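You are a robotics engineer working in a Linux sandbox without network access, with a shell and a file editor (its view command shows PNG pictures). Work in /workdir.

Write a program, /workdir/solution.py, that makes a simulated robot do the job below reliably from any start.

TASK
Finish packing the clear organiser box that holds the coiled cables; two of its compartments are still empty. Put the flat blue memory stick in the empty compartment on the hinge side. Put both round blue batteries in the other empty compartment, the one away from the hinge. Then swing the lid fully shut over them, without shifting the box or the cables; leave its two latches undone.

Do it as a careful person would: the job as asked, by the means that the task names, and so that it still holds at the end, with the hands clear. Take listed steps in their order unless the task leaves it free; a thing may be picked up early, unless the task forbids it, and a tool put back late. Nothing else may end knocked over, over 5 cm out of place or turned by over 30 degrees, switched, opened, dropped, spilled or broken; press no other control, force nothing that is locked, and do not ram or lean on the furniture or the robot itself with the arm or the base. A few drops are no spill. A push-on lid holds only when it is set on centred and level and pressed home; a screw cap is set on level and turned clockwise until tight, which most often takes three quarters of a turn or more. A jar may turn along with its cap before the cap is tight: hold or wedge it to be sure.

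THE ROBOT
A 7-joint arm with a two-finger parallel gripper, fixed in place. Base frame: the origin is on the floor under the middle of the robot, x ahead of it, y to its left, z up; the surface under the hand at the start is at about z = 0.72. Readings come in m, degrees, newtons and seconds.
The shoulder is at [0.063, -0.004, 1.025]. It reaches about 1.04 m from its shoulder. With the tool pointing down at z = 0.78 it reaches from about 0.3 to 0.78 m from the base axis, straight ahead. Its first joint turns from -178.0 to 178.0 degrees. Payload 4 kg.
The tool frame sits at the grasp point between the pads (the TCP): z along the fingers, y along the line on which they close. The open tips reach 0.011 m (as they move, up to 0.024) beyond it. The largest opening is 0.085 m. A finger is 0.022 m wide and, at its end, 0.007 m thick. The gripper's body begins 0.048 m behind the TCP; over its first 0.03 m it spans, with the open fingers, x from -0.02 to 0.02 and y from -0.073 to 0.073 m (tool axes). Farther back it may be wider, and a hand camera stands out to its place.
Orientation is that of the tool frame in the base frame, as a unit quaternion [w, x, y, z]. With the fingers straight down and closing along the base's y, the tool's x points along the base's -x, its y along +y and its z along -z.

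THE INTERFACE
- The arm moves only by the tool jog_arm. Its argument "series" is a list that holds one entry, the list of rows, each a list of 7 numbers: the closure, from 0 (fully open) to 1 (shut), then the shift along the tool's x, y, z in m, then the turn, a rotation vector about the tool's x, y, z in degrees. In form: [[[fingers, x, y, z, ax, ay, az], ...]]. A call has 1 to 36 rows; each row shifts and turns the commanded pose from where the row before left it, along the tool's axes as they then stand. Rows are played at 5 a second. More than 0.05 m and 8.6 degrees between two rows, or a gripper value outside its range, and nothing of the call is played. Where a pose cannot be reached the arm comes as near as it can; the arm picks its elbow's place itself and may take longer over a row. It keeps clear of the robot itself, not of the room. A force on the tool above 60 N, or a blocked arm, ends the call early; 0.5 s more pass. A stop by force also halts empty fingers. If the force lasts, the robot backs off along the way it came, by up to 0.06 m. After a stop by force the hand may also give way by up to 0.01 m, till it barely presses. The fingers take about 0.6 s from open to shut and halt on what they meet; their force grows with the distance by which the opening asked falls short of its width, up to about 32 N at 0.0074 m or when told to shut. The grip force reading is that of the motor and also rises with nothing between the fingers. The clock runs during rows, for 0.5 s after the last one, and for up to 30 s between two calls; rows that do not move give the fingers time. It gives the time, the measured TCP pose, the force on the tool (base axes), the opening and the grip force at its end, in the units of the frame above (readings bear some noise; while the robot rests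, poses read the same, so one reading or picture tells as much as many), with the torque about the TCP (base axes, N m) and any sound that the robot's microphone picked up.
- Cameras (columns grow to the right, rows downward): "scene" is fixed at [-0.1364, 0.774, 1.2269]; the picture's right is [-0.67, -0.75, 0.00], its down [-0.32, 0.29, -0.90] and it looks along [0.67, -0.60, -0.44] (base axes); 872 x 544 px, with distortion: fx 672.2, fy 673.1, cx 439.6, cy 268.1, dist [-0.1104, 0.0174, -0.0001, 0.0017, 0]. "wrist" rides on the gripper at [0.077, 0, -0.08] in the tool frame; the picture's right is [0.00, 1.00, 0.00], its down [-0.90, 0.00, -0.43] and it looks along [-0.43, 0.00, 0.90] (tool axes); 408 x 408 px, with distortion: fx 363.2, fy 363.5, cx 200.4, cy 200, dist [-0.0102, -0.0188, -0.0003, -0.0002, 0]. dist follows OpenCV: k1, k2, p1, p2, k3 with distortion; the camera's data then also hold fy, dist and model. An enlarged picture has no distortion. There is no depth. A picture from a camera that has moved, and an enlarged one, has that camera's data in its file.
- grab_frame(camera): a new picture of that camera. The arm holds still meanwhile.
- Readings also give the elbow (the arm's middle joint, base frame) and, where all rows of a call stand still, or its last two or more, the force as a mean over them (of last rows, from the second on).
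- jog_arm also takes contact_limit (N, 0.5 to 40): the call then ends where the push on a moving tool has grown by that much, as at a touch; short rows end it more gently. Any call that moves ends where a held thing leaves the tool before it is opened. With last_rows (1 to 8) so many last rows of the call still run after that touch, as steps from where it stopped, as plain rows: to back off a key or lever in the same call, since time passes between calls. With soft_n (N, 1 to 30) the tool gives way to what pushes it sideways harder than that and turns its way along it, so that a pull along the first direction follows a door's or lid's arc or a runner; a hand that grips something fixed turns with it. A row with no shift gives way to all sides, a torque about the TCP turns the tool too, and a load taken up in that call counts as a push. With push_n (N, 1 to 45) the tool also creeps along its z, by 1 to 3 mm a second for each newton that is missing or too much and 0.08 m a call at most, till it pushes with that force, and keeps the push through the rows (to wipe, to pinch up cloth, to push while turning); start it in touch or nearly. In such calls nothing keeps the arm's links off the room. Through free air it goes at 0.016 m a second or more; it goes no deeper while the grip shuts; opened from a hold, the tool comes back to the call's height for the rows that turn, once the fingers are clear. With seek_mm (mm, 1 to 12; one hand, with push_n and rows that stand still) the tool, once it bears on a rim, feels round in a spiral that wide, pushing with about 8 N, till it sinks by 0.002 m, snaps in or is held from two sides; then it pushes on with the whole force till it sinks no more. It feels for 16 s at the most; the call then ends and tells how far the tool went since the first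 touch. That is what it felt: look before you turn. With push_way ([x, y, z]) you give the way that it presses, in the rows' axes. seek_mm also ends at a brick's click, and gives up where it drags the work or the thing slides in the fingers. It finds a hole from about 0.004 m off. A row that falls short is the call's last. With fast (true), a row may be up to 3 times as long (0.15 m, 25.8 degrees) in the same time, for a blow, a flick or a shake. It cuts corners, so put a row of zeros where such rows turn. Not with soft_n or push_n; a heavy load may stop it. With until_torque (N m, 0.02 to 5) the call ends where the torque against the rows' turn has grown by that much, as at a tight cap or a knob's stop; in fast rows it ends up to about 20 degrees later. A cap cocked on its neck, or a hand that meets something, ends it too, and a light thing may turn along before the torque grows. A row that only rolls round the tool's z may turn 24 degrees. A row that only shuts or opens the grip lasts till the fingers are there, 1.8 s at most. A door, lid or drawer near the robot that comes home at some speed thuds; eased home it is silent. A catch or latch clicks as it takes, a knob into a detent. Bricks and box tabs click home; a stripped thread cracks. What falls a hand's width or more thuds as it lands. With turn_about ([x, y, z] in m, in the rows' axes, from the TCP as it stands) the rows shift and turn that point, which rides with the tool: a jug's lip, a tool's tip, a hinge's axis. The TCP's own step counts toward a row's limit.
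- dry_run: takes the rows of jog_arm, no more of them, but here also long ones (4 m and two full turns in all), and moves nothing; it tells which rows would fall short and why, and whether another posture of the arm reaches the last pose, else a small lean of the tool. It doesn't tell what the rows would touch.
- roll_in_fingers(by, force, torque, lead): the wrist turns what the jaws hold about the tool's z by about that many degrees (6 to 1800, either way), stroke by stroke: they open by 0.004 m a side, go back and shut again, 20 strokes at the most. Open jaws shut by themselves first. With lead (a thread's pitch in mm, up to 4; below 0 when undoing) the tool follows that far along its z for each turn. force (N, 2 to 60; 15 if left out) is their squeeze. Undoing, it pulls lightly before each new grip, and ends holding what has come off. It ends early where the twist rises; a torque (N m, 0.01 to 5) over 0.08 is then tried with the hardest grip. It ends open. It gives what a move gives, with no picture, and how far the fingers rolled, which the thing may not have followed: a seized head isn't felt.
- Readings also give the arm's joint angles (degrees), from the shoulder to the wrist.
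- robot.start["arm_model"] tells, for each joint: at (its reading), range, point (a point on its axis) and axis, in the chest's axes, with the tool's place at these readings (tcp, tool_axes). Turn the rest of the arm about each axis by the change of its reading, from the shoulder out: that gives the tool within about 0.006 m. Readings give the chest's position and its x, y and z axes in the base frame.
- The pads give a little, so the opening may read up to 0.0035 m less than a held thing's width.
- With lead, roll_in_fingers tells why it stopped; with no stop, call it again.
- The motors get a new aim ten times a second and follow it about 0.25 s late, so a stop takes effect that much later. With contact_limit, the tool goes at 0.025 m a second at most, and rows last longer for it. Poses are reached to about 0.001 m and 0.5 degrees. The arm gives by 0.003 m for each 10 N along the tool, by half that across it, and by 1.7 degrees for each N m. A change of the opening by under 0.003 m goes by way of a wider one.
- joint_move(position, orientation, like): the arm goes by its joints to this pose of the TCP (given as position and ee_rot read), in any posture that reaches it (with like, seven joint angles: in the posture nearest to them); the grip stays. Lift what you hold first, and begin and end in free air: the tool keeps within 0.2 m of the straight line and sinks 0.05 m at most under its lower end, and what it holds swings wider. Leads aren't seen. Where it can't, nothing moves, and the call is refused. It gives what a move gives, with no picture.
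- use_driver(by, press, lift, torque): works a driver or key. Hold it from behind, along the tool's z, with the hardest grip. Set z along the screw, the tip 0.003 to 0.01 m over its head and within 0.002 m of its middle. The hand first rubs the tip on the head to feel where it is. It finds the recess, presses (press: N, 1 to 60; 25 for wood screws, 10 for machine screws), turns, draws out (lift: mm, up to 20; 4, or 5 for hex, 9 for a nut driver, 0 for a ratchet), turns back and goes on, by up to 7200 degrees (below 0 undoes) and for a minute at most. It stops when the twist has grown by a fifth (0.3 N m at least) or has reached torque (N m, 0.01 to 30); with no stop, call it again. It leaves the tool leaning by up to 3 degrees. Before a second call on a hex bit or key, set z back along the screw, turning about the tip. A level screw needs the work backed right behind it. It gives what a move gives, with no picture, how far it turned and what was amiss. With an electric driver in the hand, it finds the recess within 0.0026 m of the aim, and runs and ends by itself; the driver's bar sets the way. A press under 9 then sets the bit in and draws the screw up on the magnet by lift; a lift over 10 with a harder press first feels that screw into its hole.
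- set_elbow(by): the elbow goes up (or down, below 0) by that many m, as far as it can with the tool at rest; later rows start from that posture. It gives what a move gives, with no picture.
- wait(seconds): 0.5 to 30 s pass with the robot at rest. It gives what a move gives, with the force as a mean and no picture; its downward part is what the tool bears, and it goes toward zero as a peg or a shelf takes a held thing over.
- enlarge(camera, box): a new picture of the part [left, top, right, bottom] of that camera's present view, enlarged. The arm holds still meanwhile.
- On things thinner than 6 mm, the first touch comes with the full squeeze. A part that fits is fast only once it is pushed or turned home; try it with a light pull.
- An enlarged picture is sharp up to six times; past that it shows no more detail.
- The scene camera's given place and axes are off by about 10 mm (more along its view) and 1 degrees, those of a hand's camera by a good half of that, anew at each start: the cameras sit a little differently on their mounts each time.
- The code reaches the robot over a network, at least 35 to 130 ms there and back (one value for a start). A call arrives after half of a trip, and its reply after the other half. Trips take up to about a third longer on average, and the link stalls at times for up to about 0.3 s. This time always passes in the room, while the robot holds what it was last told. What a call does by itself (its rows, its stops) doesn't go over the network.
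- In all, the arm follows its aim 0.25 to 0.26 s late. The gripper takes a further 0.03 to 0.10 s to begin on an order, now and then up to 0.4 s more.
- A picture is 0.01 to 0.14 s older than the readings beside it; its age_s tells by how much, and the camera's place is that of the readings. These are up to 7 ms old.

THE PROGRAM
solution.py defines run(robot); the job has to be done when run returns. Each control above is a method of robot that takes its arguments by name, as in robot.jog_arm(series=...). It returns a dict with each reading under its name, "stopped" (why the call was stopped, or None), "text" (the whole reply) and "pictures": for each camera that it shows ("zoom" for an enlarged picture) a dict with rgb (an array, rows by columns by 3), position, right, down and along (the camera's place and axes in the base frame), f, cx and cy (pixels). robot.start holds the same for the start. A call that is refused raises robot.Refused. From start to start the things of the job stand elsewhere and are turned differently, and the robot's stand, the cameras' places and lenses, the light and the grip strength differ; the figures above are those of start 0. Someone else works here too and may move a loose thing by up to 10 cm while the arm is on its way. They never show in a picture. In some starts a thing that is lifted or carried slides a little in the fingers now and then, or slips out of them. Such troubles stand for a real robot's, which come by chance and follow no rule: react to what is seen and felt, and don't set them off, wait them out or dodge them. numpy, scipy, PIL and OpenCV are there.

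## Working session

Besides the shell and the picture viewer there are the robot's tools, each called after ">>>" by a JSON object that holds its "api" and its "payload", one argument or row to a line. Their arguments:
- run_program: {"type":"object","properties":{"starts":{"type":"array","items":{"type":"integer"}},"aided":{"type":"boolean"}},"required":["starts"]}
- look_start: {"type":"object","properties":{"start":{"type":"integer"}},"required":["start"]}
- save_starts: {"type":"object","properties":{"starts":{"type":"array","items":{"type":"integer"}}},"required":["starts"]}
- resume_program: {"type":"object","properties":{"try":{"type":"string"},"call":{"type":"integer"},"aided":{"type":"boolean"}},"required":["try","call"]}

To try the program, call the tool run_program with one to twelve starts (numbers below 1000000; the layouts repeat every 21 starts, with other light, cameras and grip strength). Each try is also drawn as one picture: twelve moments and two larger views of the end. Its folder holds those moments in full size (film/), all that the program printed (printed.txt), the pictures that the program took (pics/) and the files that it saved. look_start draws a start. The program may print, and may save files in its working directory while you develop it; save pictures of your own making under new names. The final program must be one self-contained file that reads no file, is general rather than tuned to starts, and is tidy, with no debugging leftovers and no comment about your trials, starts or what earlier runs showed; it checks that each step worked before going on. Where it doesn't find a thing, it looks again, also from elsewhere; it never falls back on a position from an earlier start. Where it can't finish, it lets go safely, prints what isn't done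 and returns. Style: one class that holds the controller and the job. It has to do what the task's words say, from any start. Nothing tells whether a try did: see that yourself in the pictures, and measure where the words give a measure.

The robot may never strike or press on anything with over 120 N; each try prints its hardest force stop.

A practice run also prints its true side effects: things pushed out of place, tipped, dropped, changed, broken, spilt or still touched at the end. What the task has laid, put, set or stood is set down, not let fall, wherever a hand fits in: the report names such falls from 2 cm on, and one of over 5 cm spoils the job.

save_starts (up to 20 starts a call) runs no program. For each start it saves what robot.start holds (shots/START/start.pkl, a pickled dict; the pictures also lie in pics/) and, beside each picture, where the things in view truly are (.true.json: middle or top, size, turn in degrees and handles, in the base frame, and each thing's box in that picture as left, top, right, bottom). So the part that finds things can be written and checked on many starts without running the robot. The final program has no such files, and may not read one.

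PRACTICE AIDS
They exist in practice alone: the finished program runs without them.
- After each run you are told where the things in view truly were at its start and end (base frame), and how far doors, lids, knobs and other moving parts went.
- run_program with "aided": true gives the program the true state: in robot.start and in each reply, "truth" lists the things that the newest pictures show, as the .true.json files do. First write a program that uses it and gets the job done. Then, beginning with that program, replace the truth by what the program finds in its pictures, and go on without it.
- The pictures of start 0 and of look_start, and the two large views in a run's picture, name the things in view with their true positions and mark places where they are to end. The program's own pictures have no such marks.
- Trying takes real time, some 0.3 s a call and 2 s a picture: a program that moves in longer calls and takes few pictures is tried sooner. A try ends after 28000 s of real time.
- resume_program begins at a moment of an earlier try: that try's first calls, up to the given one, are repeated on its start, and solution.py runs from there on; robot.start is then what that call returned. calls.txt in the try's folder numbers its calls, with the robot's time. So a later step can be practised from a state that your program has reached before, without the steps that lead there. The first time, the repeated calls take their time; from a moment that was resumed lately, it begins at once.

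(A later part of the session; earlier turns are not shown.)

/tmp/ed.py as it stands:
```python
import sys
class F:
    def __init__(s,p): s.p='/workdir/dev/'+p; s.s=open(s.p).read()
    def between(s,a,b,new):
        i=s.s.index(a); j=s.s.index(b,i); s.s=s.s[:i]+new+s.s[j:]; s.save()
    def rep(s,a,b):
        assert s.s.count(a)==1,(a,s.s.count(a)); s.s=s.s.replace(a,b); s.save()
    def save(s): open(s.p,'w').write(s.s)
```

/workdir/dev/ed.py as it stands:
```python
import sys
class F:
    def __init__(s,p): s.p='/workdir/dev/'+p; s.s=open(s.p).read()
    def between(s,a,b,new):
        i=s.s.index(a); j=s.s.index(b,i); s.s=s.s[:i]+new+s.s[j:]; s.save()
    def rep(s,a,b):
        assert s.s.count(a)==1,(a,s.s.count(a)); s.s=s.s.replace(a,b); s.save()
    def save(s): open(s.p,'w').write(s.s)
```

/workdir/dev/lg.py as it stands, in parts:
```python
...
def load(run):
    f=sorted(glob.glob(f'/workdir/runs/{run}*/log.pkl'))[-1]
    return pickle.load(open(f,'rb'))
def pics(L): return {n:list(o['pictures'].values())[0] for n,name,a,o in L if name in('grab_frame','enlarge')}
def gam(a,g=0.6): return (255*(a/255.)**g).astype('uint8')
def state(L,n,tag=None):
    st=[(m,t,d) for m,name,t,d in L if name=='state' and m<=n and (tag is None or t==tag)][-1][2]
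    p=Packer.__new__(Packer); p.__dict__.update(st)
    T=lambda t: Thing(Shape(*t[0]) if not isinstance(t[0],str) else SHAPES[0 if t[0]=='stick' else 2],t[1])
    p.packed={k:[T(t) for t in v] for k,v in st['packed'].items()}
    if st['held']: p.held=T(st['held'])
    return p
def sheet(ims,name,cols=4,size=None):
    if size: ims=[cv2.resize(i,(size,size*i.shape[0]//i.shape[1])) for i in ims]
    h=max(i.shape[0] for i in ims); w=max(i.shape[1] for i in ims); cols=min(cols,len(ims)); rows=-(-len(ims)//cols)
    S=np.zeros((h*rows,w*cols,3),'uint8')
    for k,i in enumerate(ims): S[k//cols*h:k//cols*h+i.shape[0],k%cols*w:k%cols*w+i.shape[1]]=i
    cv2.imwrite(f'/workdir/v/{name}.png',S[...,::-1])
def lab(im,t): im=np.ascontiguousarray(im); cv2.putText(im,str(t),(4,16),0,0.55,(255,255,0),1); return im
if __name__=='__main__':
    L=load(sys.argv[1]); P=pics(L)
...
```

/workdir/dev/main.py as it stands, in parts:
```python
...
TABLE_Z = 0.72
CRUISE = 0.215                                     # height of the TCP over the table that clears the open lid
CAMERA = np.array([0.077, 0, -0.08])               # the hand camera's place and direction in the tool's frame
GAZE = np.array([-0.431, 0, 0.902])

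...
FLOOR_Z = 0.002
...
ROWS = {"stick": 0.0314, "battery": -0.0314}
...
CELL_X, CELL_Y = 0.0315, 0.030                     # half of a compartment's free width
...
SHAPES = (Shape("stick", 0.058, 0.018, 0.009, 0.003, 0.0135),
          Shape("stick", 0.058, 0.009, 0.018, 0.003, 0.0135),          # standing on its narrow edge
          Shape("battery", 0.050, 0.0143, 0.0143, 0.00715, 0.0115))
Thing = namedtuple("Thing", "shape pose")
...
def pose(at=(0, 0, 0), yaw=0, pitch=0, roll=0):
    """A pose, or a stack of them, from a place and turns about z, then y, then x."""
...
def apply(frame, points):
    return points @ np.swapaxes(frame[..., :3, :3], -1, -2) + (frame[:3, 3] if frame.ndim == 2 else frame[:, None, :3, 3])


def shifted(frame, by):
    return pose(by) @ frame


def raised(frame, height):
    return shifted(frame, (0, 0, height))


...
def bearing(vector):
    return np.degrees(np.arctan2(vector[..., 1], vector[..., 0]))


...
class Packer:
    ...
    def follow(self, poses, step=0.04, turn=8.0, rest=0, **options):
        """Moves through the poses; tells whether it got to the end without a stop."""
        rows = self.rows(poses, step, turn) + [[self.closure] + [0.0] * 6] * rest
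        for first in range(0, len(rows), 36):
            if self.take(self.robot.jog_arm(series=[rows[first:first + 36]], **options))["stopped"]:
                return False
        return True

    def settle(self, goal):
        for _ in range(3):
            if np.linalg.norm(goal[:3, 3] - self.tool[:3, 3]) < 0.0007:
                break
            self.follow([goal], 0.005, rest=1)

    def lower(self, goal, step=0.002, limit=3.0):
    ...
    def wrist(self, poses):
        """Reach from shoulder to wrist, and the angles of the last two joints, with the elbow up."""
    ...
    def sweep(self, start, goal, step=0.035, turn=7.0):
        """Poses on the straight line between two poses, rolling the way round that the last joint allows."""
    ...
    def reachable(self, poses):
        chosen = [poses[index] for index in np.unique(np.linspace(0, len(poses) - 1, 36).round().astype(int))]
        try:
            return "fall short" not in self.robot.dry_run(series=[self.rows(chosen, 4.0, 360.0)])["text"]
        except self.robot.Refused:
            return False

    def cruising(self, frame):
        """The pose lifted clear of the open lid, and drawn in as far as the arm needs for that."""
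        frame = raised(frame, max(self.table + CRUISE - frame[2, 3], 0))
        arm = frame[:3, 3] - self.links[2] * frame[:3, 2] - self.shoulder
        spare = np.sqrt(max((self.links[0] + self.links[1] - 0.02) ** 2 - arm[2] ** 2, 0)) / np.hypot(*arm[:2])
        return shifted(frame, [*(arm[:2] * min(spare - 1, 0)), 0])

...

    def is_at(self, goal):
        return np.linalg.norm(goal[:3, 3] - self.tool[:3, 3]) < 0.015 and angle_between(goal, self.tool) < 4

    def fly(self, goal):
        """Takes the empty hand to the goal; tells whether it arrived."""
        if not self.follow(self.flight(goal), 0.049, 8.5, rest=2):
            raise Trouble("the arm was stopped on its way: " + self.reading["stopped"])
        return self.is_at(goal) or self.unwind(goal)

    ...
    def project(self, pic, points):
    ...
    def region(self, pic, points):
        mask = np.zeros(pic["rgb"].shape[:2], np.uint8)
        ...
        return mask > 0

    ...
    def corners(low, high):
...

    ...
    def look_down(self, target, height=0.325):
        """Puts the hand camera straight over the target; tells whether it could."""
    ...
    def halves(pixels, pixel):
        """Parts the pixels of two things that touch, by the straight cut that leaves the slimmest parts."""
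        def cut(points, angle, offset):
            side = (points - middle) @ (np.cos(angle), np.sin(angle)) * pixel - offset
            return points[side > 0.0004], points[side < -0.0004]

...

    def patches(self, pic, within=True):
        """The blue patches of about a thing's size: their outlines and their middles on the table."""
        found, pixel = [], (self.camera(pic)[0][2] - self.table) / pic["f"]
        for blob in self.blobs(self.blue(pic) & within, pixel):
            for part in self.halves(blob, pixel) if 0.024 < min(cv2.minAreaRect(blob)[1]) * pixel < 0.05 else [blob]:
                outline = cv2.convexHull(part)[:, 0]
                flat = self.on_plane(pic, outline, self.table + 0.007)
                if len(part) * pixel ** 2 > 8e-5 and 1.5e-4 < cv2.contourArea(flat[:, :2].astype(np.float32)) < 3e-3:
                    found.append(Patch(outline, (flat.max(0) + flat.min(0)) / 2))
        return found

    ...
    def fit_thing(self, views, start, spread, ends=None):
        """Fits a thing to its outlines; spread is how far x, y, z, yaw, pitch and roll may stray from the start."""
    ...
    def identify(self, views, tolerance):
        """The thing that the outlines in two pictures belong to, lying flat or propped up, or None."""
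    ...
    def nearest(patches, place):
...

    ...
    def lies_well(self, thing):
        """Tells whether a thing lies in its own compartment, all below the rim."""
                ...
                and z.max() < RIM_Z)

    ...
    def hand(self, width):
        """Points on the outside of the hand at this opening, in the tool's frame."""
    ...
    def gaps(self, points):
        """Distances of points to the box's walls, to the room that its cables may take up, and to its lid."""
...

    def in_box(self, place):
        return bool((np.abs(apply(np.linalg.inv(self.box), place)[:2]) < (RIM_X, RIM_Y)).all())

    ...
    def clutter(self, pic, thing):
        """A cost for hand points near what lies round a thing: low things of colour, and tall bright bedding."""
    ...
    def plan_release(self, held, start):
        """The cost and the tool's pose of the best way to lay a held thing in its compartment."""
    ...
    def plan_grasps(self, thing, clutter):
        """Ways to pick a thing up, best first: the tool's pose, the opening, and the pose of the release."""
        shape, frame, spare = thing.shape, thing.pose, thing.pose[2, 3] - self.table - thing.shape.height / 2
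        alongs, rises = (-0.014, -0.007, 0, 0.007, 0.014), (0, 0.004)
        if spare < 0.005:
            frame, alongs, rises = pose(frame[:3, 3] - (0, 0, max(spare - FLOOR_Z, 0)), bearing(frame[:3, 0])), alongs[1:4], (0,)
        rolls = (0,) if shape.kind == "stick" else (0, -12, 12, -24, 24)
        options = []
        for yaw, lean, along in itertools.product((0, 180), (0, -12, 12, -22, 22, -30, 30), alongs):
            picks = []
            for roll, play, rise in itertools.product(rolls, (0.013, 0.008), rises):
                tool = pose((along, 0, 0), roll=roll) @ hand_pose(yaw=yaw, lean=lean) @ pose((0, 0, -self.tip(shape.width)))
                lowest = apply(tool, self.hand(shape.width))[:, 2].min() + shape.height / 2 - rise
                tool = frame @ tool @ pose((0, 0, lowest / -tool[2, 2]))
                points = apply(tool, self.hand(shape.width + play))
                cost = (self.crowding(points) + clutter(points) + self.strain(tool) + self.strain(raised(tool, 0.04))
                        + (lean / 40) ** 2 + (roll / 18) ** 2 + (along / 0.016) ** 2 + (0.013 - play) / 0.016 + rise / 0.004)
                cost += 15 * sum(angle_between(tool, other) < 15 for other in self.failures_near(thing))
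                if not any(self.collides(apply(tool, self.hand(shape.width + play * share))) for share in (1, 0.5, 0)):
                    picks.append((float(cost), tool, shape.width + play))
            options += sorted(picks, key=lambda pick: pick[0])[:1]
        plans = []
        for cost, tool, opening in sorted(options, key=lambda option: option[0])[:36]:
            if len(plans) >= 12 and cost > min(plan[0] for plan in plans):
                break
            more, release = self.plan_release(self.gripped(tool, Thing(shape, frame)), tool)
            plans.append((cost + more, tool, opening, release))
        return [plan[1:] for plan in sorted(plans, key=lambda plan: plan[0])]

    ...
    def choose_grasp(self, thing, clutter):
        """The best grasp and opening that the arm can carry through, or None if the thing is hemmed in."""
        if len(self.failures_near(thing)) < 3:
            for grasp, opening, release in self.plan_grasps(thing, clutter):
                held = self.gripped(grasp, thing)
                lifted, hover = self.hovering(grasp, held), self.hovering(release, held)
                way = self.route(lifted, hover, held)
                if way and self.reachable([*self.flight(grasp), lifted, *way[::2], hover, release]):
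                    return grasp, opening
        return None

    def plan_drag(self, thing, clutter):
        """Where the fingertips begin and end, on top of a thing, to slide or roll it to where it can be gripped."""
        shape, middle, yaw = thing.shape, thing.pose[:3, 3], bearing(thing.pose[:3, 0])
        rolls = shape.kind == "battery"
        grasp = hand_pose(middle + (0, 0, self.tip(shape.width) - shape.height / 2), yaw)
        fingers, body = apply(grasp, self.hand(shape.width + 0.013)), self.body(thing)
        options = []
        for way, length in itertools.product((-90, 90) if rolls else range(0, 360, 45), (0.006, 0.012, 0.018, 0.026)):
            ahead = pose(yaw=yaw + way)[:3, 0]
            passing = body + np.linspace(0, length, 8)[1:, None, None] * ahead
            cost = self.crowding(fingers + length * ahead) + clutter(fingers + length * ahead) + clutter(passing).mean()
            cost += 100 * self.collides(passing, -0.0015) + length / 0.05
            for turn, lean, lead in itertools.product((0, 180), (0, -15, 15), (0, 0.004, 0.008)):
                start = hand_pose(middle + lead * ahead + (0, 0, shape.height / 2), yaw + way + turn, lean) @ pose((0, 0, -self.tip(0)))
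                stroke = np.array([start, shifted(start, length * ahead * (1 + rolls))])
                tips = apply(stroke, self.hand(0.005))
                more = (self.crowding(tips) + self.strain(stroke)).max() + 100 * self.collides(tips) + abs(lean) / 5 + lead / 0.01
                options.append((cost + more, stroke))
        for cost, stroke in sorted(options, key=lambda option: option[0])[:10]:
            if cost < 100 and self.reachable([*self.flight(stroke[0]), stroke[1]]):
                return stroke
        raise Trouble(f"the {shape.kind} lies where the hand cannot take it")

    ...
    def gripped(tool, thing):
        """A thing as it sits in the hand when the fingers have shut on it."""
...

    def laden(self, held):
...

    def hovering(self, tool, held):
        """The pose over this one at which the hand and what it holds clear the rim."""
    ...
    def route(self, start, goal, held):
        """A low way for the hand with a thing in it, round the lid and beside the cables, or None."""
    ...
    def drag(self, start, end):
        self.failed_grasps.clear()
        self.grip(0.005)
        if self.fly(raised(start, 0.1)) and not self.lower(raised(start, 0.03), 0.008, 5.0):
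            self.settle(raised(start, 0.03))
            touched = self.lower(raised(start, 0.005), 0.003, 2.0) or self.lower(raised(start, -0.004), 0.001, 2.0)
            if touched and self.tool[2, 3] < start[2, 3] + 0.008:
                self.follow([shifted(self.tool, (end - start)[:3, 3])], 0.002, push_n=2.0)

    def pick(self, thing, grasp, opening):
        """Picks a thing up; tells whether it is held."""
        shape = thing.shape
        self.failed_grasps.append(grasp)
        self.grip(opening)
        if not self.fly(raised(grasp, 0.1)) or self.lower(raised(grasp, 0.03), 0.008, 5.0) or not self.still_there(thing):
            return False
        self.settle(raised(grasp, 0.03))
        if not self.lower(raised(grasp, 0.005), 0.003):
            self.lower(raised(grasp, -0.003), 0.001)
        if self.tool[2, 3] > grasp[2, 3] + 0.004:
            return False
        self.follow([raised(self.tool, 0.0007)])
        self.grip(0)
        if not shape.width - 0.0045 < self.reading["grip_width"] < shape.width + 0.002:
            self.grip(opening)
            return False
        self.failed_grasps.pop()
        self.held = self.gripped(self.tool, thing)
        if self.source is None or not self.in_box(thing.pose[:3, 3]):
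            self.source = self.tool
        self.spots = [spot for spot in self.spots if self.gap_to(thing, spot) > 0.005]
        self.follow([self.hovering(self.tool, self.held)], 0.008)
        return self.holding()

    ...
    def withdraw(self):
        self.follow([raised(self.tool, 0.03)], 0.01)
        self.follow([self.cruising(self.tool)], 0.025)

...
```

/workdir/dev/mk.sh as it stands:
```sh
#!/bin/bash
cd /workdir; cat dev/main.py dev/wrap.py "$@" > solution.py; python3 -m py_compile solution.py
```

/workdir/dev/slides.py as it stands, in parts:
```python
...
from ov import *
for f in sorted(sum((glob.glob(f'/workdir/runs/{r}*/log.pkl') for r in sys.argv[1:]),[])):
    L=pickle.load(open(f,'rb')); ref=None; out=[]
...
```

```bash
cd /workdir/dev; cat > /tmp/e.py <<'EOF'
from ed import F
m=F('main.py')
m.between("        alongs, rises = (-0.014","        options = []\n        for yaw, lean, along",'''        rolls, rises = (0,) if shape.kind == "stick" else (0, -12, 12), (0, 0.004)
        if spare < 0.005:
            frame, rises = pose(frame[:3, 3] - (0, 0, max(spare - FLOOR_Z, 0)), bearing(frame[:3, 0])), (0,)
''')
m.rep("(0, -12, 12, -22, 22, -30, 30), alongs):","(0, -6, 6, -12, 12, -22, 22, -30, 30), (-0.014, -0.007, 0, 0.007, 0.014)):")
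m.rep('''                way = self.route(lifted, hover, held)
                if way and self.reachable(''','''                descent = apply(self.sweep(self.cruising(grasp), grasp, 0.008), self.hand(opening))
                way = None if self.gaps(descent).lid.min() < 0.003 else self.route(lifted, hover, held)
                if way and self.reachable(''')
EOF
PYTHONPATH=. python3 /tmp/e.py; cat > /tmp/t.py <<'EOF'
import sys,time; sys.path.insert(0,'/workdir/dev')
from lg import *
L=load('024_start47'); P=pics(L)
p=state(L,110,'pick'); p.failed_grasps=[]
thing=Thing(SHAPES[2],p.box@pose((.0657,.1181,.0071),96.3))
t=time.time(); pl=p.plan_grasps(thing,p.clutter(P[108],thing)); print('t',time.time()-t)
for g,o,r in pl[:8]:
    held=p.gripped(g,thing); rel=np.linalg.inv(thing.pose)@g
    d=apply(p.sweep(p.cruising(g),g,0.008),p.hand(o)); lifted,hover=p.hovering(g,held),p.hovering(r,held); t=time.time(); way=p.route(lifted,hover,held)
    print((rel[:3,3]*1e3).round(1),Rotation.from_matrix(rel[:3,:3]).as_euler('ZYX',degrees=True).round(),round(o,4),'lid',(p.gaps(apply(g,p.hand(o))).lid.min()*1e3).round(1),(p.gaps(d).lid.min()*1e3).round(1),'reach',np.round(p.wrist(g),3),'rel',round(p.plan_release(held,g)[0],1),'way',way and (p.gaps(apply(np.array(way),p.laden(held))).lid.min()*1e3).round(1),round(time.time()-t,1))
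print(p.links)
EOF
python3 /tmp/t.py
```

```text
t 4.129286766052246
[14.  -0.  17.1] [  0.   0. 180.] 0.0273 lid 5.5 1.3 reach [ 0.701 71.857 11.191] rel 2.8 way 5.2 0.5
[ 9.2  4.3 20.4] [ -1.   6. 168.] 0.0273 lid 7.4 -0.7 reach [ 0.718 82.592  2.581] rel 2.3 way 16.8 0.5
[16.2  4.3 20.4] [ -1.   6. 168.] 0.0273 lid 14.3 2.8 reach [ 0.725 85.81   3.247] rel 2.3 way 22.9 0.5
[ 1.9  0.  18.1] [  0.   6. 180.] 0.0273 lid 2.7 -4.4 reach [ 0.721 84.831 10.717] rel 2.8 way None 0.6
[ 7.  -4.1 19.4] [  -0.    0. -168.] 0.0273 lid 1.1 -4.3 reach [ 0.71  78.321 19.49 ] rel 2.4 way 7.2 0.5
[-2.4  4.5 21.2] [ -3.  12. 168.] 0.0273 lid 5.4 -4.5 reach [  0.738 102.29    5.643] rel 2.3 way None 0.6
[ 4.6  4.5 21.2] [ -3.  12. 168.] 0.0273 lid 12.4 -4.4 reach [  0.745 102.288   5.59 ] rel 2.3 way None 0.6
[11.6  4.5 21.2] [ -3.  12. 168.] 0.0273 lid 19.3 -4.4 reach [  0.752 102.286   5.538] rel 2.3 way None 0.6
[0.42077923 0.3144419  0.30950008]
```

```bash
cd /workdir/dev; cat > /tmp/e.py <<'EOF'
from ed import F
m=F('main.py')
m.rep('''CRUISE = 0.215                                     # height of the TCP over the table that clears the open lid
''','''CRUISE = 0.215                                     # height of the TCP over the table that clears the open lid
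CLIMB = 0.12                                       # and that at which all but the fingers clear it
''')
m.between("    def cruising(self, frame):","    def is_at(self, goal):",'''    def cruising(self, frame, height=CRUISE, slack=0.02):
        """The pose lifted to a height, and drawn in as far as the arm needs to keep some slack in its reach."""
        frame = raised(frame, max(self.table + height - frame[2, 3], 0))
        arm = frame[:3, 3] - self.links[2] * frame[:3, 2] - self.shoulder
        spare = np.sqrt(max((self.links[0] + self.links[1] - slack) ** 2 - arm[2] ** 2, 0)) / np.hypot(*arm[:2])
        return shifted(frame, [*(arm[:2] * min(spare - 1, 0)), 0])

    def ascent(self, frame):
        """The poses that lead from this one up to cruising height, at first as straight as the arm allows."""
        stages = [(CLIMB, 0.008), (CRUISE, 0.02)]
        return [self.cruising(frame, height, slack) for height, slack in stages if frame[2, 3] < self.table + height - 0.003]

    def flight(self, goal):
        """The way of the empty hand to the goal: up, across over the lid, and down."""
        up, down = [self.tool, *self.ascent(self.tool)], [goal, *self.ascent(goal)]
        return [*up[1:], *self.sweep(up[-1], down[-1]), *down[-2::-1]]

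''')
m.rep('''                descent = apply(self.sweep(self.cruising(grasp), grasp, 0.008), self.hand(opening))
                way = None if self.gaps(descent).lid.min() < 0.003 else self.route(lifted, hover, held)
                if way and self.reachable(''','''                way = self.has_headroom(grasp, opening) and self.route(lifted, hover, held)
                if way and self.reachable(''')
m.rep('''    def in_box(self, place):''','''    def has_headroom(self, tool, opening):
        """Tells whether the hand can come down to this pose without brushing the lid."""
        stops = [tool, *self.ascent(tool)]
        poses = np.vstack([self.sweep(first, last, 0.008) for first, last in zip(stops, stops[1:])])
        return self.gaps(apply(poses, self.hand(opening))).lid.min() > 0.003

    def in_box(self, place):''')
m.rep("if cost < 100 and self.reachable(","if cost < 100 and all(self.has_headroom(end, 0.005) for end in stroke) and self.reachable(")
m.rep("self.fly(raised(start, 0.1))","self.fly(self.ascent(start)[0])")
m.rep("self.fly(raised(grasp, 0.1))","self.fly(self.ascent(grasp)[0])")
m.rep("        self.follow([self.cruising(self.tool)], 0.025)","        self.follow(self.ascent(self.tool), 0.025)")
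m.rep("key=lambda option: option[0])[:36]","key=lambda option: option[0])[:64]")
EOF
PYTHONPATH=. python3 /tmp/e.py; sed -i 's/d=apply(p.sweep(p.cruising(g),g,0.008),p.hand(o))/S=[g,*p.ascent(g)]; d=apply(np.vstack([p.sweep(a,b,.008) for a,b in zip(S,S[1:])]),p.hand(o))/' /tmp/t.py; python3 /tmp/t.py; grep -n "cruising\|ascent" main.py
```

```text
t 3.517174243927002
[14.  -0.  17.1] [  0.   0. 180.] 0.0273 lid 5.5 5.8 reach [ 0.701 71.857 11.191] rel 2.8 way 5.2 0.4
[ 9.2  4.3 20.4] [ -1.   6. 168.] 0.0273 lid 7.4 7.6 reach [ 0.718 82.592  2.581] rel 2.3 way 16.8 0.4
[16.2  4.3 20.4] [ -1.   6. 168.] 0.0273 lid 14.3 12.1 reach [ 0.725 85.81   3.247] rel 2.3 way 22.9 0.5
[ 1.9  0.  18.1] [  0.   6. 180.] 0.0273 lid 2.7 2.7 reach [ 0.721 84.831 10.717] rel 2.8 way None 0.5
[ 7.  -4.1 19.4] [  -0.    0. -168.] 0.0273 lid 1.1 1.4 reach [ 0.71  78.321 19.49 ] rel 2.4 way 7.2 0.5
[-2.4  4.5 21.2] [ -3.  12. 168.] 0.0273 lid 5.4 -4.4 reach [  0.738 102.29    5.643] rel 2.3 way None 0.5
[ 4.6  4.5 21.2] [ -3.  12. 168.] 0.0273 lid 12.4 -4.4 reach [  0.745 102.288   5.59 ] rel 2.3 way None 0.5
[11.6  4.5 21.2] [ -3.  12. 168.] 0.0273 lid 19.3 -4.4 reach [  0.752 102.286   5.538] rel 2.3 way None 0.5
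[0.42077923 0.3144419  0.30950008]
210:    def cruising(self, frame, height=CRUISE, slack=0.02):
217:    def ascent(self, frame):
218:        """The poses that lead from this one up to cruising height, at first as straight as the arm allows."""
220:        return [self.cruising(frame, height, slack) for height, slack in stages if frame[2, 3] < self.table + height - 0.003]
224:        up, down = [self.tool, *self.ascent(self.tool)], [goal, *self.ascent(goal)]
242:        over = raised(self.cruising(goal), 0.06)
252:        return self.follow([self.cruising(goal), goal], rest=2) and self.is_at(goal)
785:        stops = [tool, *self.ascent(tool)]
965:        firsts = stops(start, [start[:3, 3], early, *ring]) + [self.cruising(start)]
966:        lasts = stops(goal, [goal[:3, 3], *ring]) + [self.cruising(goal)]
1001:        if self.fly(self.ascent(start)[0]) and not self.lower(raised(start, 0.03), 0.008, 5.0):
1012:        if not self.fly(self.ascent(grasp)[0]) or self.lower(raised(grasp, 0.03), 0.008, 5.0) or not self.still_there(thing):
1121:        self.follow(self.ascent(self.tool), 0.025)
```

```bash
cd /workdir/dev; cat > t_stock.py <<'EOF'
import sys,time,glob; sys.path.insert(0,'/workdir/dev')
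from lg import *
from multiprocessing import Pool
def one(f):
    L=pickle.load(open(f,'rb')); P=pics(L); out=[]
    for n,name,tag,d in L:
        if name=='state' and tag=='stock':
            p=state(L,n,'stock'); zs=[P[k] for k,nm,a,o in L if nm=='enlarge' and k<=n][-2:]
            row=ROWS['battery']; cell = apply(p.box, p.corners((p.column - CELL_X - 0.002, row - CELL_Y - 0.001, 0.008),(p.column + CELL_X + 0.002, row + CELL_Y + 0.001, 0.008)))
            a,b=(p.patches(z,p.region(z,cell)) for z in zs)
            if len(a)<2 and len(p.packed['battery'])<2: continue
            res=[]
            for pa in a:
                v=[(zs[0],pa.outline),(zs[1],p.nearest(b,pa.place).outline)]; t=p.identify(v,.003)
                res.append(t and (t.shape.kind[0],round(p.fit_thing(v,t,(0,)*6)[1]*1e3,1) if 0 else round(min(p.fit_thing(v,k,(.002,.002,.0003,3,.3,0))[1] for k in (t,Thing(t.shape,t.pose@pose((-t.shape.metal,0,0),180))))*1e3,1),int(apply(np.linalg.inv(p.box),t.pose[:3,3])[1]*1e3),bool(p.lies_well(t))))
            out.append(res)
    return f.split('/')[-2],out
if __name__=='__main__':
    with Pool(4) as pool:
        for r in pool.map(one,sorted(sum((glob.glob(f'/workdir/runs/{r}*/log.pkl') for r in sys.argv[1:]),[]))): print(str(r).replace(' ','').replace("'",'').replace(',True',''),end=' ')
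EOF
nproc; time python3 t_stock.py 019 020 022 024
```

```text
2
(019_start1,[[(b,0.7,-23),(b,0.5,-49)]]) (019_start4,[[(b,0.6,-20),(b,0.4,-50)]]) (019_start5,[[(b,0.7,-24),(b,0.5,-54)]]) (019_start6,[[(b,0.5,-53),(b,0.8,-26)]]) (019_start7,[[(b,0.6,-16),(b,0.5,-54)]]) (019_start9,[[(b,0.4,-55),(b,0.7,-26)]]) (020_start24,[[(b,0.6,-8),(b,0.5,-52)]]) (020_start31,[[(b,0.6,-22),(b,0.4,-50)]]) (020_start33,[[(b,0.7,-14),(b,0.6,-34)]]) (020_start34,[[(b,0.4,-54),(b,0.6,-24)]]) (020_start36,[[(b,0.7,-24),(b,0.6,-48)]]) (020_start41,[[(s,2.4,-38,False),(b,0.5,-23)]]) (022_start21,[[(b,0.4,-50),(b,0.7,-23)]]) (022_start23,[[(b,0.8,-15),(b,0.6,-53)]]) (022_start29,[[(b,2.8,-39),(b,1.3,-20)]]) (022_start35,[[(b,0.6,-26),(b,0.5,-50)]]) (022_start37,[[(b,0.5,-54),(b,0.7,-28)]]) (022_start39,[]) (022_start40,[[(b,0.7,-11),(b,0.6,-51)]]) (022_start53,[[(b,0.6,-24),(b,0.5,-50)]]) (022_start59,[[(b,0.7,-21),(b,0.4,-53)]]) (024_start39,[[(b,0.6,-17),(b,1.1,-34)]]) (024_start42,[[(b,0.4,-24),(b,0.3,-49)]]) (024_start43,[[None,(b,0.6,-16)]]) (024_start47,[]) (024_start48,[[(b,0.6,-21),(b,0.5,-40)]]) (024_start50,[[(b,0.5,-48),(b,0.7,-17)]]) (024_start58,[[(b,0.7,-12),(b,0.5,-49)]]) (024_start61,[[(b,0.7,-27),(b,0.7,-53)]]) 
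real	2m40.488s
user	4m0.232s
sys	0m2.924s
```

```bash
cd /workdir/dev; cat > t_half.py <<'EOF'
import sys,time; sys.path.insert(0,'/workdir/dev')
from lg import *
import os
if not os.path.exists('/tmp/half.pkl'):
    D=[]
    for r in ('020_start41','022_start29','024_start43','024_start39','024_start48','020_start33'):
        L=load(r); P=pics(L); n=[n for n,name,tag,d in L if name=='state' and tag=='stock'][-1]; p=state(L,n,'stock')
        D.append((r,p.__dict__|{'packed':{},'held':None},[P[k] for k,nm,a,o in L if nm=='enlarge' and k<=n][-2:]))
    pickle.dump(D,open('/tmp/half.pkl','wb'))
ims=[]
for r,d,zs in pickle.load(open('/tmp/half.pkl','rb')):
    p=Packer.__new__(Packer); p.__dict__.update(d)
    row=ROWS['battery']; cell = apply(p.box, p.corners((p.column - CELL_X - 0.002, row - CELL_Y - 0.001, 0.008),(p.column + CELL_X + 0.002, row + CELL_Y + 0.001, 0.008)))
    t0=time.time(); ps=[p.patches(z,p.region(z,cell)) for z in zs]; t0=time.time()-t0; res=[]
    for z,pp in zip(zs,ps):
        im=gam(z['rgb']).copy(); c=p.project(z,cell).mean(0).astype(int).clip(110,297)
        im=cv2.resize(im,None,fx=1.5,fy=1.5)
        for pa in pp: cv2.polylines(im,[(pa.outline*1.5).astype(np.int32)],True,(0,255,0),1)
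        c=(c*1.5).astype(int); ims.append(lab(im[c[1]-150:c[1]+150,c[0]-150:c[0]+150],r))
    for pa in ps[0]:
        v=[(zs[0],pa.outline),(zs[1],p.nearest(ps[1],pa.place).outline)]; t=p.identify(v,.003)
        res.append(t and (t.shape.kind[0],round(min(p.fit_thing(v,k,(.002,.002,.0003,3,.3,0))[1] for k in (t,Thing(t.shape,t.pose@pose((-t.shape.metal,0,0),180))))*1e3,1),bool(p.lies_well(t))))
    print(r,res,round(t0,2))
sheet(ims[:8],'s',4)
EOF
python3 t_half.py
```

```text
020_start41 [('s', 2.4, False), ('b', 0.5, True)] 2.02
022_start29 [('b', 2.8, True), ('b', 1.3, True)] 2.28
024_start43 [None, ('b', 0.6, True)] 2.28
024_start39 [('b', 0.6, True), ('b', 1.1, True)] 2.05
024_start48 [('b', 0.6, True), ('b', 0.5, True)] 2.16
020_start33 [('b', 0.7, True), ('b', 0.6, True)] 0.03
```

View /workdir/v/s.png

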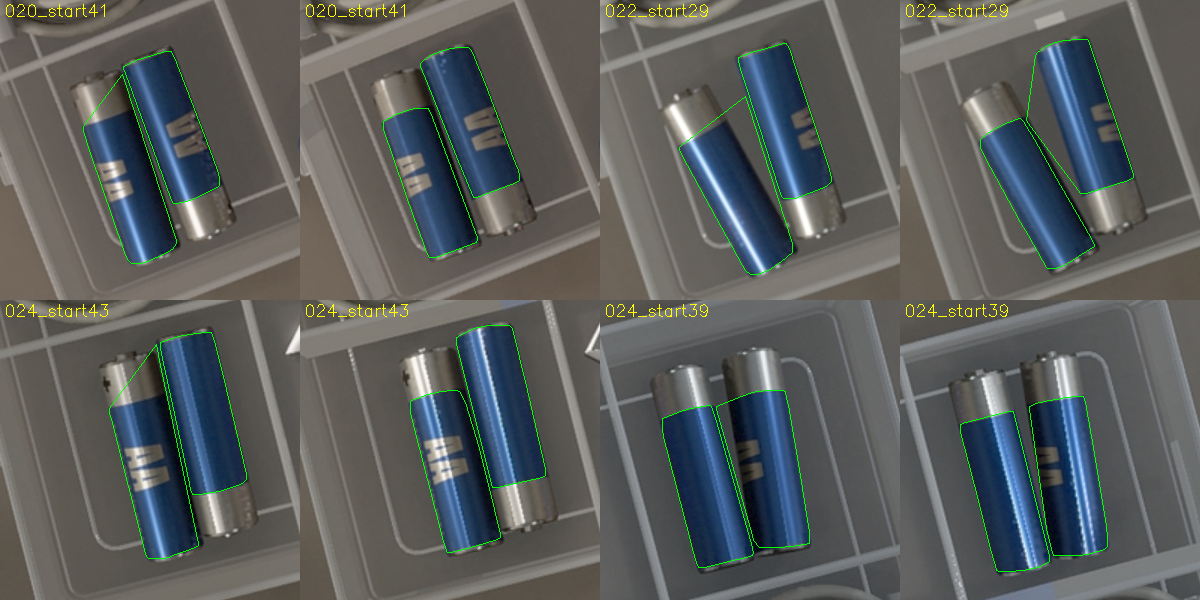

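```bash
cd /workdir/dev; cat > /tmp/e.py <<'EOF'
from ed import F
m=F('main.py')
m.between("        def cut(points, angle, offset):","    def patches(self",'''        def cut(points, angle, offset, gap=0.0):
            side = (points - middle) @ (np.cos(angle), np.sin(angle)) * pixel - offset
            return points[side > gap], points[side < -gap]

        def bulk(line):
            hulls = [cv2.convexHull(part) for part in cut(few, *line) if len(part)]
            return sum(min(cv2.minAreaRect(hull)[1]) ** 2 + 2 * cv2.contourArea(hull) for hull in hulls)

        middle, few = pixels.mean(0), pixels[::len(pixels) // 1500 + 1]
        best = min(itertools.product(np.radians(np.arange(0, 180, 2)), np.arange(-0.008, 0.0081, 0.0008)), key=bulk)
        return [part for part in cut(pixels, *best, 0.0006) if len(part)]

''')
EOF
PYTHONPATH=. python3 /tmp/e.py; python3 t_half.py
```

```text
020_start41 [('b', 0.4, True), ('b', 0.6, True)] 1.41
022_start29 [('b', 0.4, True), ('b', 0.6, True)] 1.57
024_start43 [('b', 0.4, True), ('b', 0.7, True)] 1.55
024_start39 [('b', 0.7, True), ('b', 0.6, True)] 1.44
024_start48 [('b', 0.6, True), ('b', 0.5, True)] 1.5
020_start33 [('b', 0.7, True), ('b', 0.6, True)] 0.04
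```

View /workdir/v/s.png

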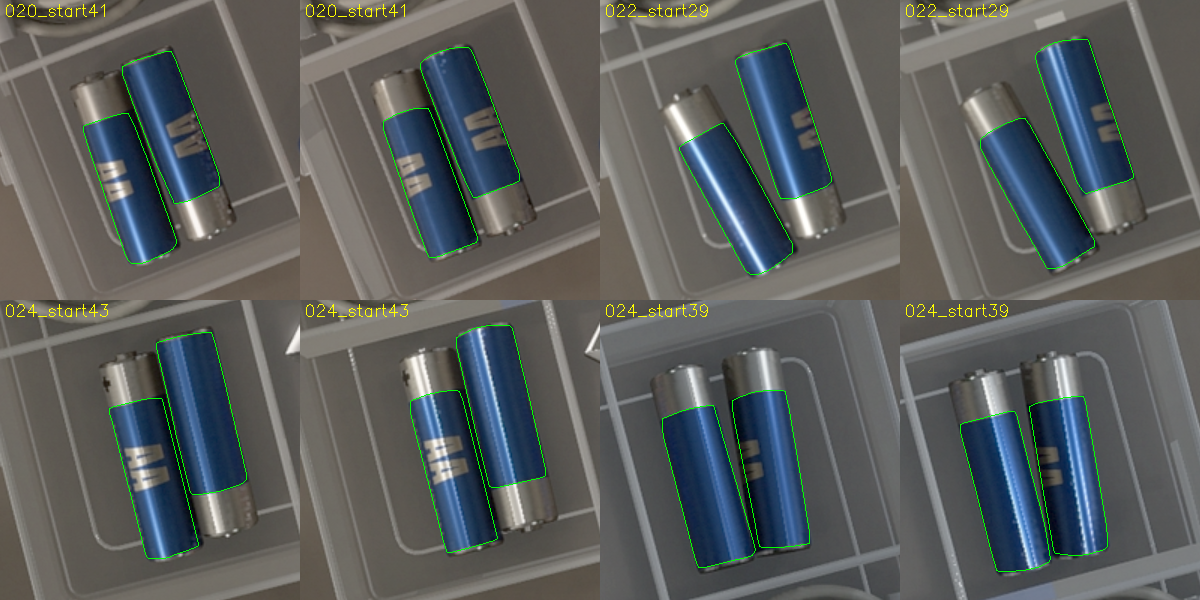

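```bash
cd /workdir/dev; cat > /tmp/e.py <<'EOF'
from ed import F
m=F('main.py')
m.rep('''        for _ in range(3):
            inward = self.box[:3, 0] * np.sign((self.shoulder - spot) @ self.box[:3, 0])
            if not self.look_down(spot - 0.035 * inward):
                break
''','''        for aside in (0, 0, -0.035, 0.025):
            inward = self.box[:3, 0] * np.sign((self.shoulder - spot) @ self.box[:3, 0])
            if not self.look_down(spot - 0.035 * inward + aside * self.box[:3, 1]):
                break
''')
EOF
PYTHONPATH=. python3 /tmp/e.py; cd ..; grep -vE "lower False|  metal|fit_box" runs/024_start58/dbg.txt | sed -n '/^\[137/,/^\[17/p' | sed -e 's/, /,/g' | cut -c1-150; python3 - <<'EOF'
import sys; sys.path.insert(0,'/workdir/dev')
from lg import *
L=load('024_start58'); w=None
for n,name,a,o in L:
    if name!='state' and 137<n<170 and name in('grab_frame',):
        print(n,[t['centre'][:2] for t in o['truth'] if t['name']=='aa battery'],end=' ')
P=pics(L); sheet([lab(gam(P[n]['rgb']),n) for n in P if 140<n<=152][-4:],'s',4,340)
EOF
```

```text
[137]   fit 2 stick [0.3,-0.1,-0.0] [-0.0,-0.0,0.0] misfit 0.2 
[137] WEAK stick [0.24,0.17] [-0.1,0.3,1.5]
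[137]   fit 2 battery [0.7,-0.2,0.0] [-0.2,0.0,0.0] misfit 0.7 
[137] STOCK {'stick': [([69.4,29.3,6.4],[133.2,-0.0,0.0])],'battery': [([65.3,-26.1,9.1],[177.3,0.0,0.0])]}
[146]   fit 2 battery [0.4,-0.7,0.0] [-0.5,0.0,0.0] misfit 0.8 
[146] inspect [533.7,461.9] ('battery',([457.7,-100.5,7.1],[20.8,0.0,-0.0]))
[146] grasp [-19.8,4.6,21.6] [-173.2,29.3,-166.2] 27.3 n 27 t 25.4
[152]   fit 1 battery [7.0,-0.6,-1.3] [0.3,1.4,-0.0] misfit 0.6 
[152] NOT THERE
[152] PICK False 0.0275 [47.7,55.0,-17.3,85.1,68.8,43.5,94.8] t 243.3
[163]   fit 2 battery [0.6,-0.2,0.1] [-0.2,0.0,0.0] misfit 0.7 
[163] inspect [530.8,463.2] ('battery',([458.4,-100.3,7.1],[21.2,0.0,0.0]))
[163] grasp [-19.8,4.6,21.6] [6.8,-29.3,166.2] 27.3 n 20 t 10.8
[169]   fit 1 battery [0.1,0.5,0.3] [0.2,0.0,0.0] misfit 0.4 
[174]   lower True [-0.0,-0.0,4.5] 0.0276
141 [[0.144, 0.54], [0.536, 0.465]] 142 [[0.144, 0.54], [0.536, 0.465]] 145 [[0.144, 0.54], [0.536, 0.465]] 152 [[0.144, 0.54], [0.536, 0.465]] 158 [[0.144, 0.54], [0.536, 0.465]] 159 [[0.144, 0.54], [0.536, 0.465]] 162 [[0.144, 0.54], [0.536, 0.465]] 169 [[0.144, 0.54], [0.536, 0.465]] 
```

```bash
cd /workdir; dev/mk.sh
```

```text
(no output)
```

>>> {"api": "run_program", "payload": {
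  "starts": [47,26,68,43,44,45],
  "aided": true
}}

```text
start 47: the program ran to its end; ended at 382 s after 282 calls; force stops 0; side effects: none; picture: runs/025_start47/film.png
truly, at the start (base frame, m): usb stick middle [0.417, 0.361, 0.724], turned -131.0 degrees; organiser box back right compartment top [0.123, 0.596, 0.722], turned 0.0 degrees; aa battery middle [0.122, 0.683, 0.727], turned -84.0 degrees; organiser box front right compartment top [0.123, 0.533, 0.722], turned 0.0 degrees; aa battery middle [0.49, 0.352, 0.727], turned -76.0 degrees; organiser box lid middle [0.056, 0.635, 0.813], turned to 87.9 degrees (shut 0.0, open 200.0); marker pen middle [0.156, 0.375, 0.729], turned 0.0 degrees
truly, at the end (base frame, m): usb stick middle [0.126, 0.596, 0.727], turned 132.0 degrees; organiser box back right compartment top [0.123, 0.597, 0.722], turned 0.0 degrees; aa battery middle [0.123, 0.539, 0.729], turned 0.0 degrees; organiser box front right compartment top [0.123, 0.534, 0.722], turned 0.0 degrees; aa battery middle [0.128, 0.512, 0.729], turned 4.0 degrees; organiser box lid middle [0.056, 0.565, 0.753], turned to -0.0 degrees (shut 0.0, open 200.0); left organiser box latch middle [0.0, 0.492, 0.75], turned to 88.0 degrees (shut 0.0, open 110.0); right organiser box latch middle [0.112, 0.492, 0.75], turned to 88.0 degrees (shut 0.0, open 110.0); coiled ivory cable small plug middle [0.066, 0.509, 0.734], turned -92.0 degrees; coiled ivory cable wide plug middle [0.061, 0.551, 0.734], turned -68.0 degrees; coiled ivory cable middle [0.053, 0.533, 0.727]; back middle coiled white cable wide plug middle [0.062, 0.584, 0.734], turned 131.0 degrees; clear organiser box middle [0.056, 0.564, 0.733], turned 0.0 degrees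; front left coiled white cable wide plug middle [-0.012, 0.519, 0.734], turned 122.0 degrees; back middle coiled white cable small plug middle [0.037, 0.611, 0.739], turned 127.0 degrees; front left coiled white cable middle [-0.009, 0.536, 0.727]
truly, parts that move: organiser box lid turns from 0 (shut) to 200 (open) degrees: 87.9 at the start, 0 to 87.9 on the way, -0 at the end; right organiser box latch turns from 0 (shut) to 110 (open) degrees: 88 at the start, 88 to 88 on the way, 88 at the end; left organiser box latch turns from 0 (shut) to 110 (open) degrees: 88 at the start, 88 to 88 on the way, 88 at the end
The stick and both batteries are packed and the lid is shut.

start 26: the program ran to its end; ended at 320 s after 206 calls; force stops 0; side effects: none; picture: runs/025_start26/film.png
truly, at the start (base frame, m): usb stick middle [0.417, 0.361, 0.724], turned -131.0 degrees; organiser box back right compartment top [0.123, 0.596, 0.722], turned 0.0 degrees; aa battery middle [0.122, 0.683, 0.727], turned -84.0 degrees; organiser box front right compartment top [0.123, 0.533, 0.722], turned 0.0 degrees; aa battery middle [0.49, 0.352, 0.727], turned -76.0 degrees; organiser box lid middle [0.056, 0.635, 0.813], turned to 87.9 degrees (shut 0.0, open 200.0)
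truly, at the end (base frame, m): usb stick middle [0.127, 0.596, 0.727], turned 133.0 degrees; organiser box back right compartment top [0.124, 0.597, 0.722], turned 0.0 degrees; aa battery middle [0.123, 0.548, 0.729], turned 0.0 degrees; organiser box front right compartment top [0.123, 0.534, 0.722], turned 0.0 degrees; aa battery middle [0.125, 0.524, 0.729], turned -1.0 degrees; organiser box lid middle [0.057, 0.566, 0.753], turned to -0.0 degrees (shut 0.0, open 200.0); left organiser box latch middle [0.0, 0.493, 0.75], turned to 88.0 degrees (shut 0.0, open 110.0); right organiser box latch middle [0.112, 0.492, 0.75], turned to 88.0 degrees (shut 0.0, open 110.0); coiled ivory cable small plug middle [0.067, 0.51, 0.734], turned -92.0 degrees; coiled ivory cable wide plug middle [0.061, 0.552, 0.734], turned -68.0 degrees; coiled ivory cable middle [0.053, 0.533, 0.727]; front left coiled white cable wide plug middle [-0.012, 0.52, 0.734], turned 122.0 degrees; back middle coiled white cable wide plug middle [0.062, 0.584, 0.734], turned 132.0 degrees; clear organiser box middle [0.057, 0.564, 0.733], turned 0.0 degrees; front left coiled white cable middle [-0.009, 0.537, 0.727]; back middle coiled white cable small plug middle [0.038, 0.613, 0.738], turned 123.0 degrees
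truly, parts that move: organiser box lid turns from 0 (shut) to 200 (open) degrees: 87.9 at the start, -0 to 87.9 on the way, -0 at the end; right organiser box latch turns from 0 (shut) to 110 (open) degrees: 88 at the start, 88 to 88 on the way, 88 at the end; left organiser box latch turns from 0 (shut) to 110 (open) degrees: 88 at the start, 88 to 88 on the way, 88 at the end
The stick and both batteries are packed and the lid is shut.

start 68: the program ran to its end; ended at 395 s after 283 calls; force stops 0; side effects: none; picture: runs/025_start68/film.png
truly, at the start (base frame, m): usb stick middle [0.417, 0.361, 0.724], turned -131.0 degrees; organiser box back right compartment top [0.123, 0.596, 0.722], turned 0.0 degrees; aa battery middle [0.122, 0.683, 0.727], turned -84.0 degrees; organiser box front right compartment top [0.123, 0.533, 0.722], turned 0.0 degrees; aa battery middle [0.49, 0.352, 0.727], turned -76.0 degrees; organiser box lid middle [0.056, 0.635, 0.813], turned to 87.9 degrees (shut 0.0, open 200.0); marker pen middle [0.156, 0.375, 0.729], turned 0.0 degrees
truly, at the end (base frame, m): usb stick middle [0.127, 0.595, 0.727], turned 132.0 degrees; organiser box back right compartment top [0.123, 0.597, 0.722], turned 0.0 degrees; aa battery middle [0.123, 0.54, 0.729], turned 1.0 degrees; organiser box front right compartment top [0.123, 0.534, 0.722], turned 0.0 degrees; aa battery middle [0.124, 0.511, 0.729], turned 0.0 degrees; organiser box lid middle [0.056, 0.566, 0.753], turned to -0.0 degrees (shut 0.0, open 200.0); right organiser box latch middle [0.112, 0.492, 0.75], turned to 88.0 degrees (shut 0.0, open 110.0); left organiser box latch middle [0.0, 0.493, 0.75], turned to 88.0 degrees (shut 0.0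, open 110.0); coiled ivory cable small plug middle [0.066, 0.51, 0.734], turned -93.0 degrees; coiled ivory cable wide plug middle [0.061, 0.552, 0.734], turned -68.0 degrees; coiled ivory cable middle [0.053, 0.533, 0.727]; back middle coiled white cable wide plug middle [0.061, 0.584, 0.734], turned 131.0 degrees; clear organiser box middle [0.056, 0.564, 0.733], turned 0.0 degrees; front left coiled white cable wide plug middle [-0.012, 0.52, 0.734], turned 121.0 degrees; back middle coiled white cable small plug middle [0.037, 0.612, 0.739], turned 125.0 degrees; front left coiled white cable middle [-0.009, 0.537, 0.727]
truly, parts that move: organiser box lid turns from 0 (shut) to 200 (open) degrees: 87.9 at the start, -0 to 87.9 on the way, -0 at the end; right organiser box latch turns from 0 (shut) to 110 (open) degrees: 88 at the start, 88 to 88 on the way, 88 at the end; left organiser box latch turns from 0 (shut) to 110 (open) degrees: 88 at the start, 88 to 88 on the way, 88 at the end; right bench drawer slides from 0 (shut) to 360 (open) mm: 0 at the start, 0 to 0 on the way, 0 at the end
The stick and both batteries are packed and the lid is shut.

start 43: the program ran to its end; ended at 333 s after 217 calls; force stops 0; side effects: none; picture: runs/025_start43/film.png
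truly, at the start (base frame, m): usb stick middle [0.607, 0.372, 0.724], turned -152.0 degrees; organiser box back right compartment top [0.228, 0.547, 0.722], turned 0.0 degrees; aa battery middle [0.366, 0.404, 0.727], turned -161.0 degrees; organiser box front right compartment top [0.228, 0.484, 0.722], turned 0.0 degrees; aa battery middle [0.512, 0.429, 0.727], turned 33.0 degrees; organiser box lid middle [0.161, 0.585, 0.813], turned to 87.8 degrees (shut 0.0, open 200.0); marker pen middle [0.261, 0.325, 0.729], turned 0.0 degrees; right organiser box latch middle [0.217, 0.579, 0.887], turned to 88.0 degrees (shut 0.0, open 110.0)
truly, at the end (base frame, m): usb stick middle [0.228, 0.547, 0.727], turned -140.0 degrees; organiser box back right compartment top [0.228, 0.547, 0.722], turned 0.0 degrees; aa battery middle [0.228, 0.49, 0.729], turned 177.0 degrees; organiser box front right compartment top [0.228, 0.484, 0.722], turned 0.0 degrees; aa battery middle [0.229, 0.475, 0.729], turned -4.0 degrees; organiser box lid middle [0.161, 0.515, 0.753], turned to -0.0 degrees (shut 0.0, open 200.0); right organiser box latch middle [0.218, 0.442, 0.75], turned to 88.0 degrees (shut 0.0, open 110.0); left organiser box latch middle [0.106, 0.441, 0.75], turned to 88.0 degrees (shut 0.0, open 110.0); coiled ivory cable small plug middle [0.169, 0.46, 0.734], turned -95.0 degrees; coiled ivory cable wide plug middle [0.168, 0.502, 0.734], turned -70.0 degrees; coiled ivory cable middle [0.16, 0.483, 0.727]; back middle coiled white cable wide plug middle [0.164, 0.533, 0.734], turned 131.0 degrees; front left coiled white cable wide plug middle [0.093, 0.468, 0.734], turned 121.0 degrees; clear organiser box middle [0.161, 0.513, 0.733], turned 0.0 degrees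; front left coiled white cable middle [0.096, 0.485, 0.727]; back left coiled white cable wide plug middle [0.109, 0.548, 0.736], turned -139.0 degrees
truly, parts that move: organiser box lid turns from 0 (shut) to 200 (open) degrees: 87.8 at the start, -0 to 87.8 on the way, -0 at the end; right organiser box latch turns from 0 (shut) to 110 (open) degrees: 88 at the start, 88 to 88 on the way, 88 at the end; left organiser box latch turns from 0 (shut) to 110 (open) degrees: 88 at the start, 88 to 88 on the way, 88 at the end
The stick and both batteries are packed and the lid is shut.

start 44: the program ran to its end; ended at 377 s after 279 calls; force stops 0; side effects: none; picture: runs/025_start44/film.png
truly, at the start (base frame, m): usb stick middle [0.597, 0.071, 0.724], turned 1.0 degrees; organiser box back right compartment top [0.547, 0.335, 0.722], turned -90.0 degrees; aa battery middle [0.662, 0.138, 0.727], turned -87.0 degrees; organiser box front right compartment top [0.484, 0.335, 0.722], turned -90.0 degrees; aa battery middle [0.425, 0.22, 0.727], turned 26.0 degrees; organiser box lid middle [0.585, 0.402, 0.813], turned to 87.7 degrees (shut 0.0, open 200.0); right white pillow middle [0.73, -0.306, 0.794]
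truly, at the end (base frame, m): usb stick middle [0.543, 0.336, 0.727], turned 137.0 degrees; organiser box back right compartment top [0.547, 0.335, 0.722], turned -90.0 degrees; aa battery middle [0.477, 0.338, 0.729], turned -88.0 degrees; organiser box front right compartment top [0.484, 0.335, 0.722], turned -90.0 degrees; aa battery middle [0.502, 0.335, 0.729], turned 90.0 degrees; organiser box lid middle [0.516, 0.402, 0.753], turned to 0.0 degrees (shut 0.0, open 200.0); coiled ivory cable wide plug middle [0.503, 0.403, 0.747], turned -134.0 degrees; right organiser box latch middle [0.442, 0.346, 0.75], turned to 88.0 degrees (shut 0.0, open 110.0); left organiser box latch middle [0.442, 0.458, 0.75], turned to 88.0 degrees (shut 0.0, open 110.0); coiled ivory cable small plug middle [0.46, 0.393, 0.733], turned 176.0 degrees; coiled ivory cable middle [0.483, 0.402, 0.727]; back middle coiled white cable wide plug middle [0.534, 0.397, 0.734], turned 41.0 degrees; clear organiser box middle [0.514, 0.402, 0.733], turned -90.0 degrees; front left coiled white cable wide plug middle [0.469, 0.471, 0.734], turned 30.0 degrees; front left coiled white cable middle [0.486, 0.467, 0.727]; front left coiled white cable small plug middle [0.501, 0.487, 0.733], turned 28.0 degrees
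truly, parts that move: organiser box lid turns from 0 (shut) to 200 (open) degrees: 87.7 at the start, -0 to 87.7 on the way, 0 at the end; right organiser box latch turns from 0 (shut) to 110 (open) degrees: 88 at the start, 88 to 88 on the way, 88 at the end; left organiser box latch turns from 0 (shut) to 110 (open) degrees: 88 at the start, 88 to 88 on the way, 88 at the end; right bench drawer slides from 0 (shut) to 360 (open) mm: 0 at the start, 0 to 0 on the way, 0 at the end
The stick and both batteries are packed and the lid is shut.

start 45: the program ran to its end; ended at 368 s after 227 calls; force stops 0; side effects: none; picture: runs/025_start45/film.png
truly, at the start (base frame, m): usb stick middle [0.567, 0.332, 0.724], turned 74.0 degrees; organiser box back right compartment top [0.267, 0.459, 0.722], turned 0.0 degrees; aa battery middle [0.32, 0.309, 0.727], turned -24.0 degrees; organiser box front right compartment top [0.267, 0.396, 0.722], turned 0.0 degrees; aa battery middle [0.501, 0.534, 0.727], turned 43.0 degrees; organiser box lid middle [0.2, 0.497, 0.813], turned to 87.7 degrees (shut 0.0, open 200.0); marker pen middle [0.3, 0.237, 0.729], turned 0.0 degrees
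truly, at the end (base frame, m): usb stick middle [0.269, 0.458, 0.727], turned -46.0 degrees; organiser box back right compartment top [0.267, 0.459, 0.722], turned 0.0 degrees; aa battery middle [0.27, 0.406, 0.729], turned -1.0 degrees; organiser box front right compartment top [0.267, 0.396, 0.722], turned 0.0 degrees; aa battery middle [0.265, 0.379, 0.729], turned 176.0 degrees; organiser box lid middle [0.2, 0.427, 0.753], turned to -0.0 degrees (shut 0.0, open 200.0); right organiser box latch middle [0.256, 0.353, 0.75], turned to 88.0 degrees (shut 0.0, open 110.0); left organiser box latch middle [0.144, 0.353, 0.75], turned to 88.0 degrees (shut 0.0, open 110.0); coiled ivory cable small plug middle [0.21, 0.371, 0.734], turned -92.0 degrees; coiled ivory cable wide plug middle [0.206, 0.414, 0.734], turned -71.0 degrees; coiled ivory cable middle [0.198, 0.395, 0.727]; back middle coiled white cable wide plug middle [0.206, 0.445, 0.735], turned 132.0 degrees; clear organiser box middle [0.2, 0.425, 0.733], turned 0.0 degrees; front left coiled white cable wide plug middle [0.133, 0.381, 0.734], turned 122.0 degrees; back middle coiled white cable small plug middle [0.18, 0.47, 0.738], turned 131.0 degrees; front left coiled white cable middle [0.135, 0.398, 0.727]
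truly, parts that move: organiser box lid turns from 0 (shut) to 200 (open) degrees: 87.7 at the start, -0 to 87.8 on the way, -0 at the end; right organiser box latch turns from 0 (shut) to 110 (open) degrees: 88 at the start, 88 to 88 on the way, 88 at the end; left organiser box latch turns from 0 (shut) to 110 (open) degrees: 88 at the start, 88 to 88 on the way, 88 at the end; right bench drawer slides from 0 (shut) to 360 (open) mm: 0 at the start, 0 to 0 on the way, 0 at the end
The stick and both batteries are packed and the lid is shut.
```

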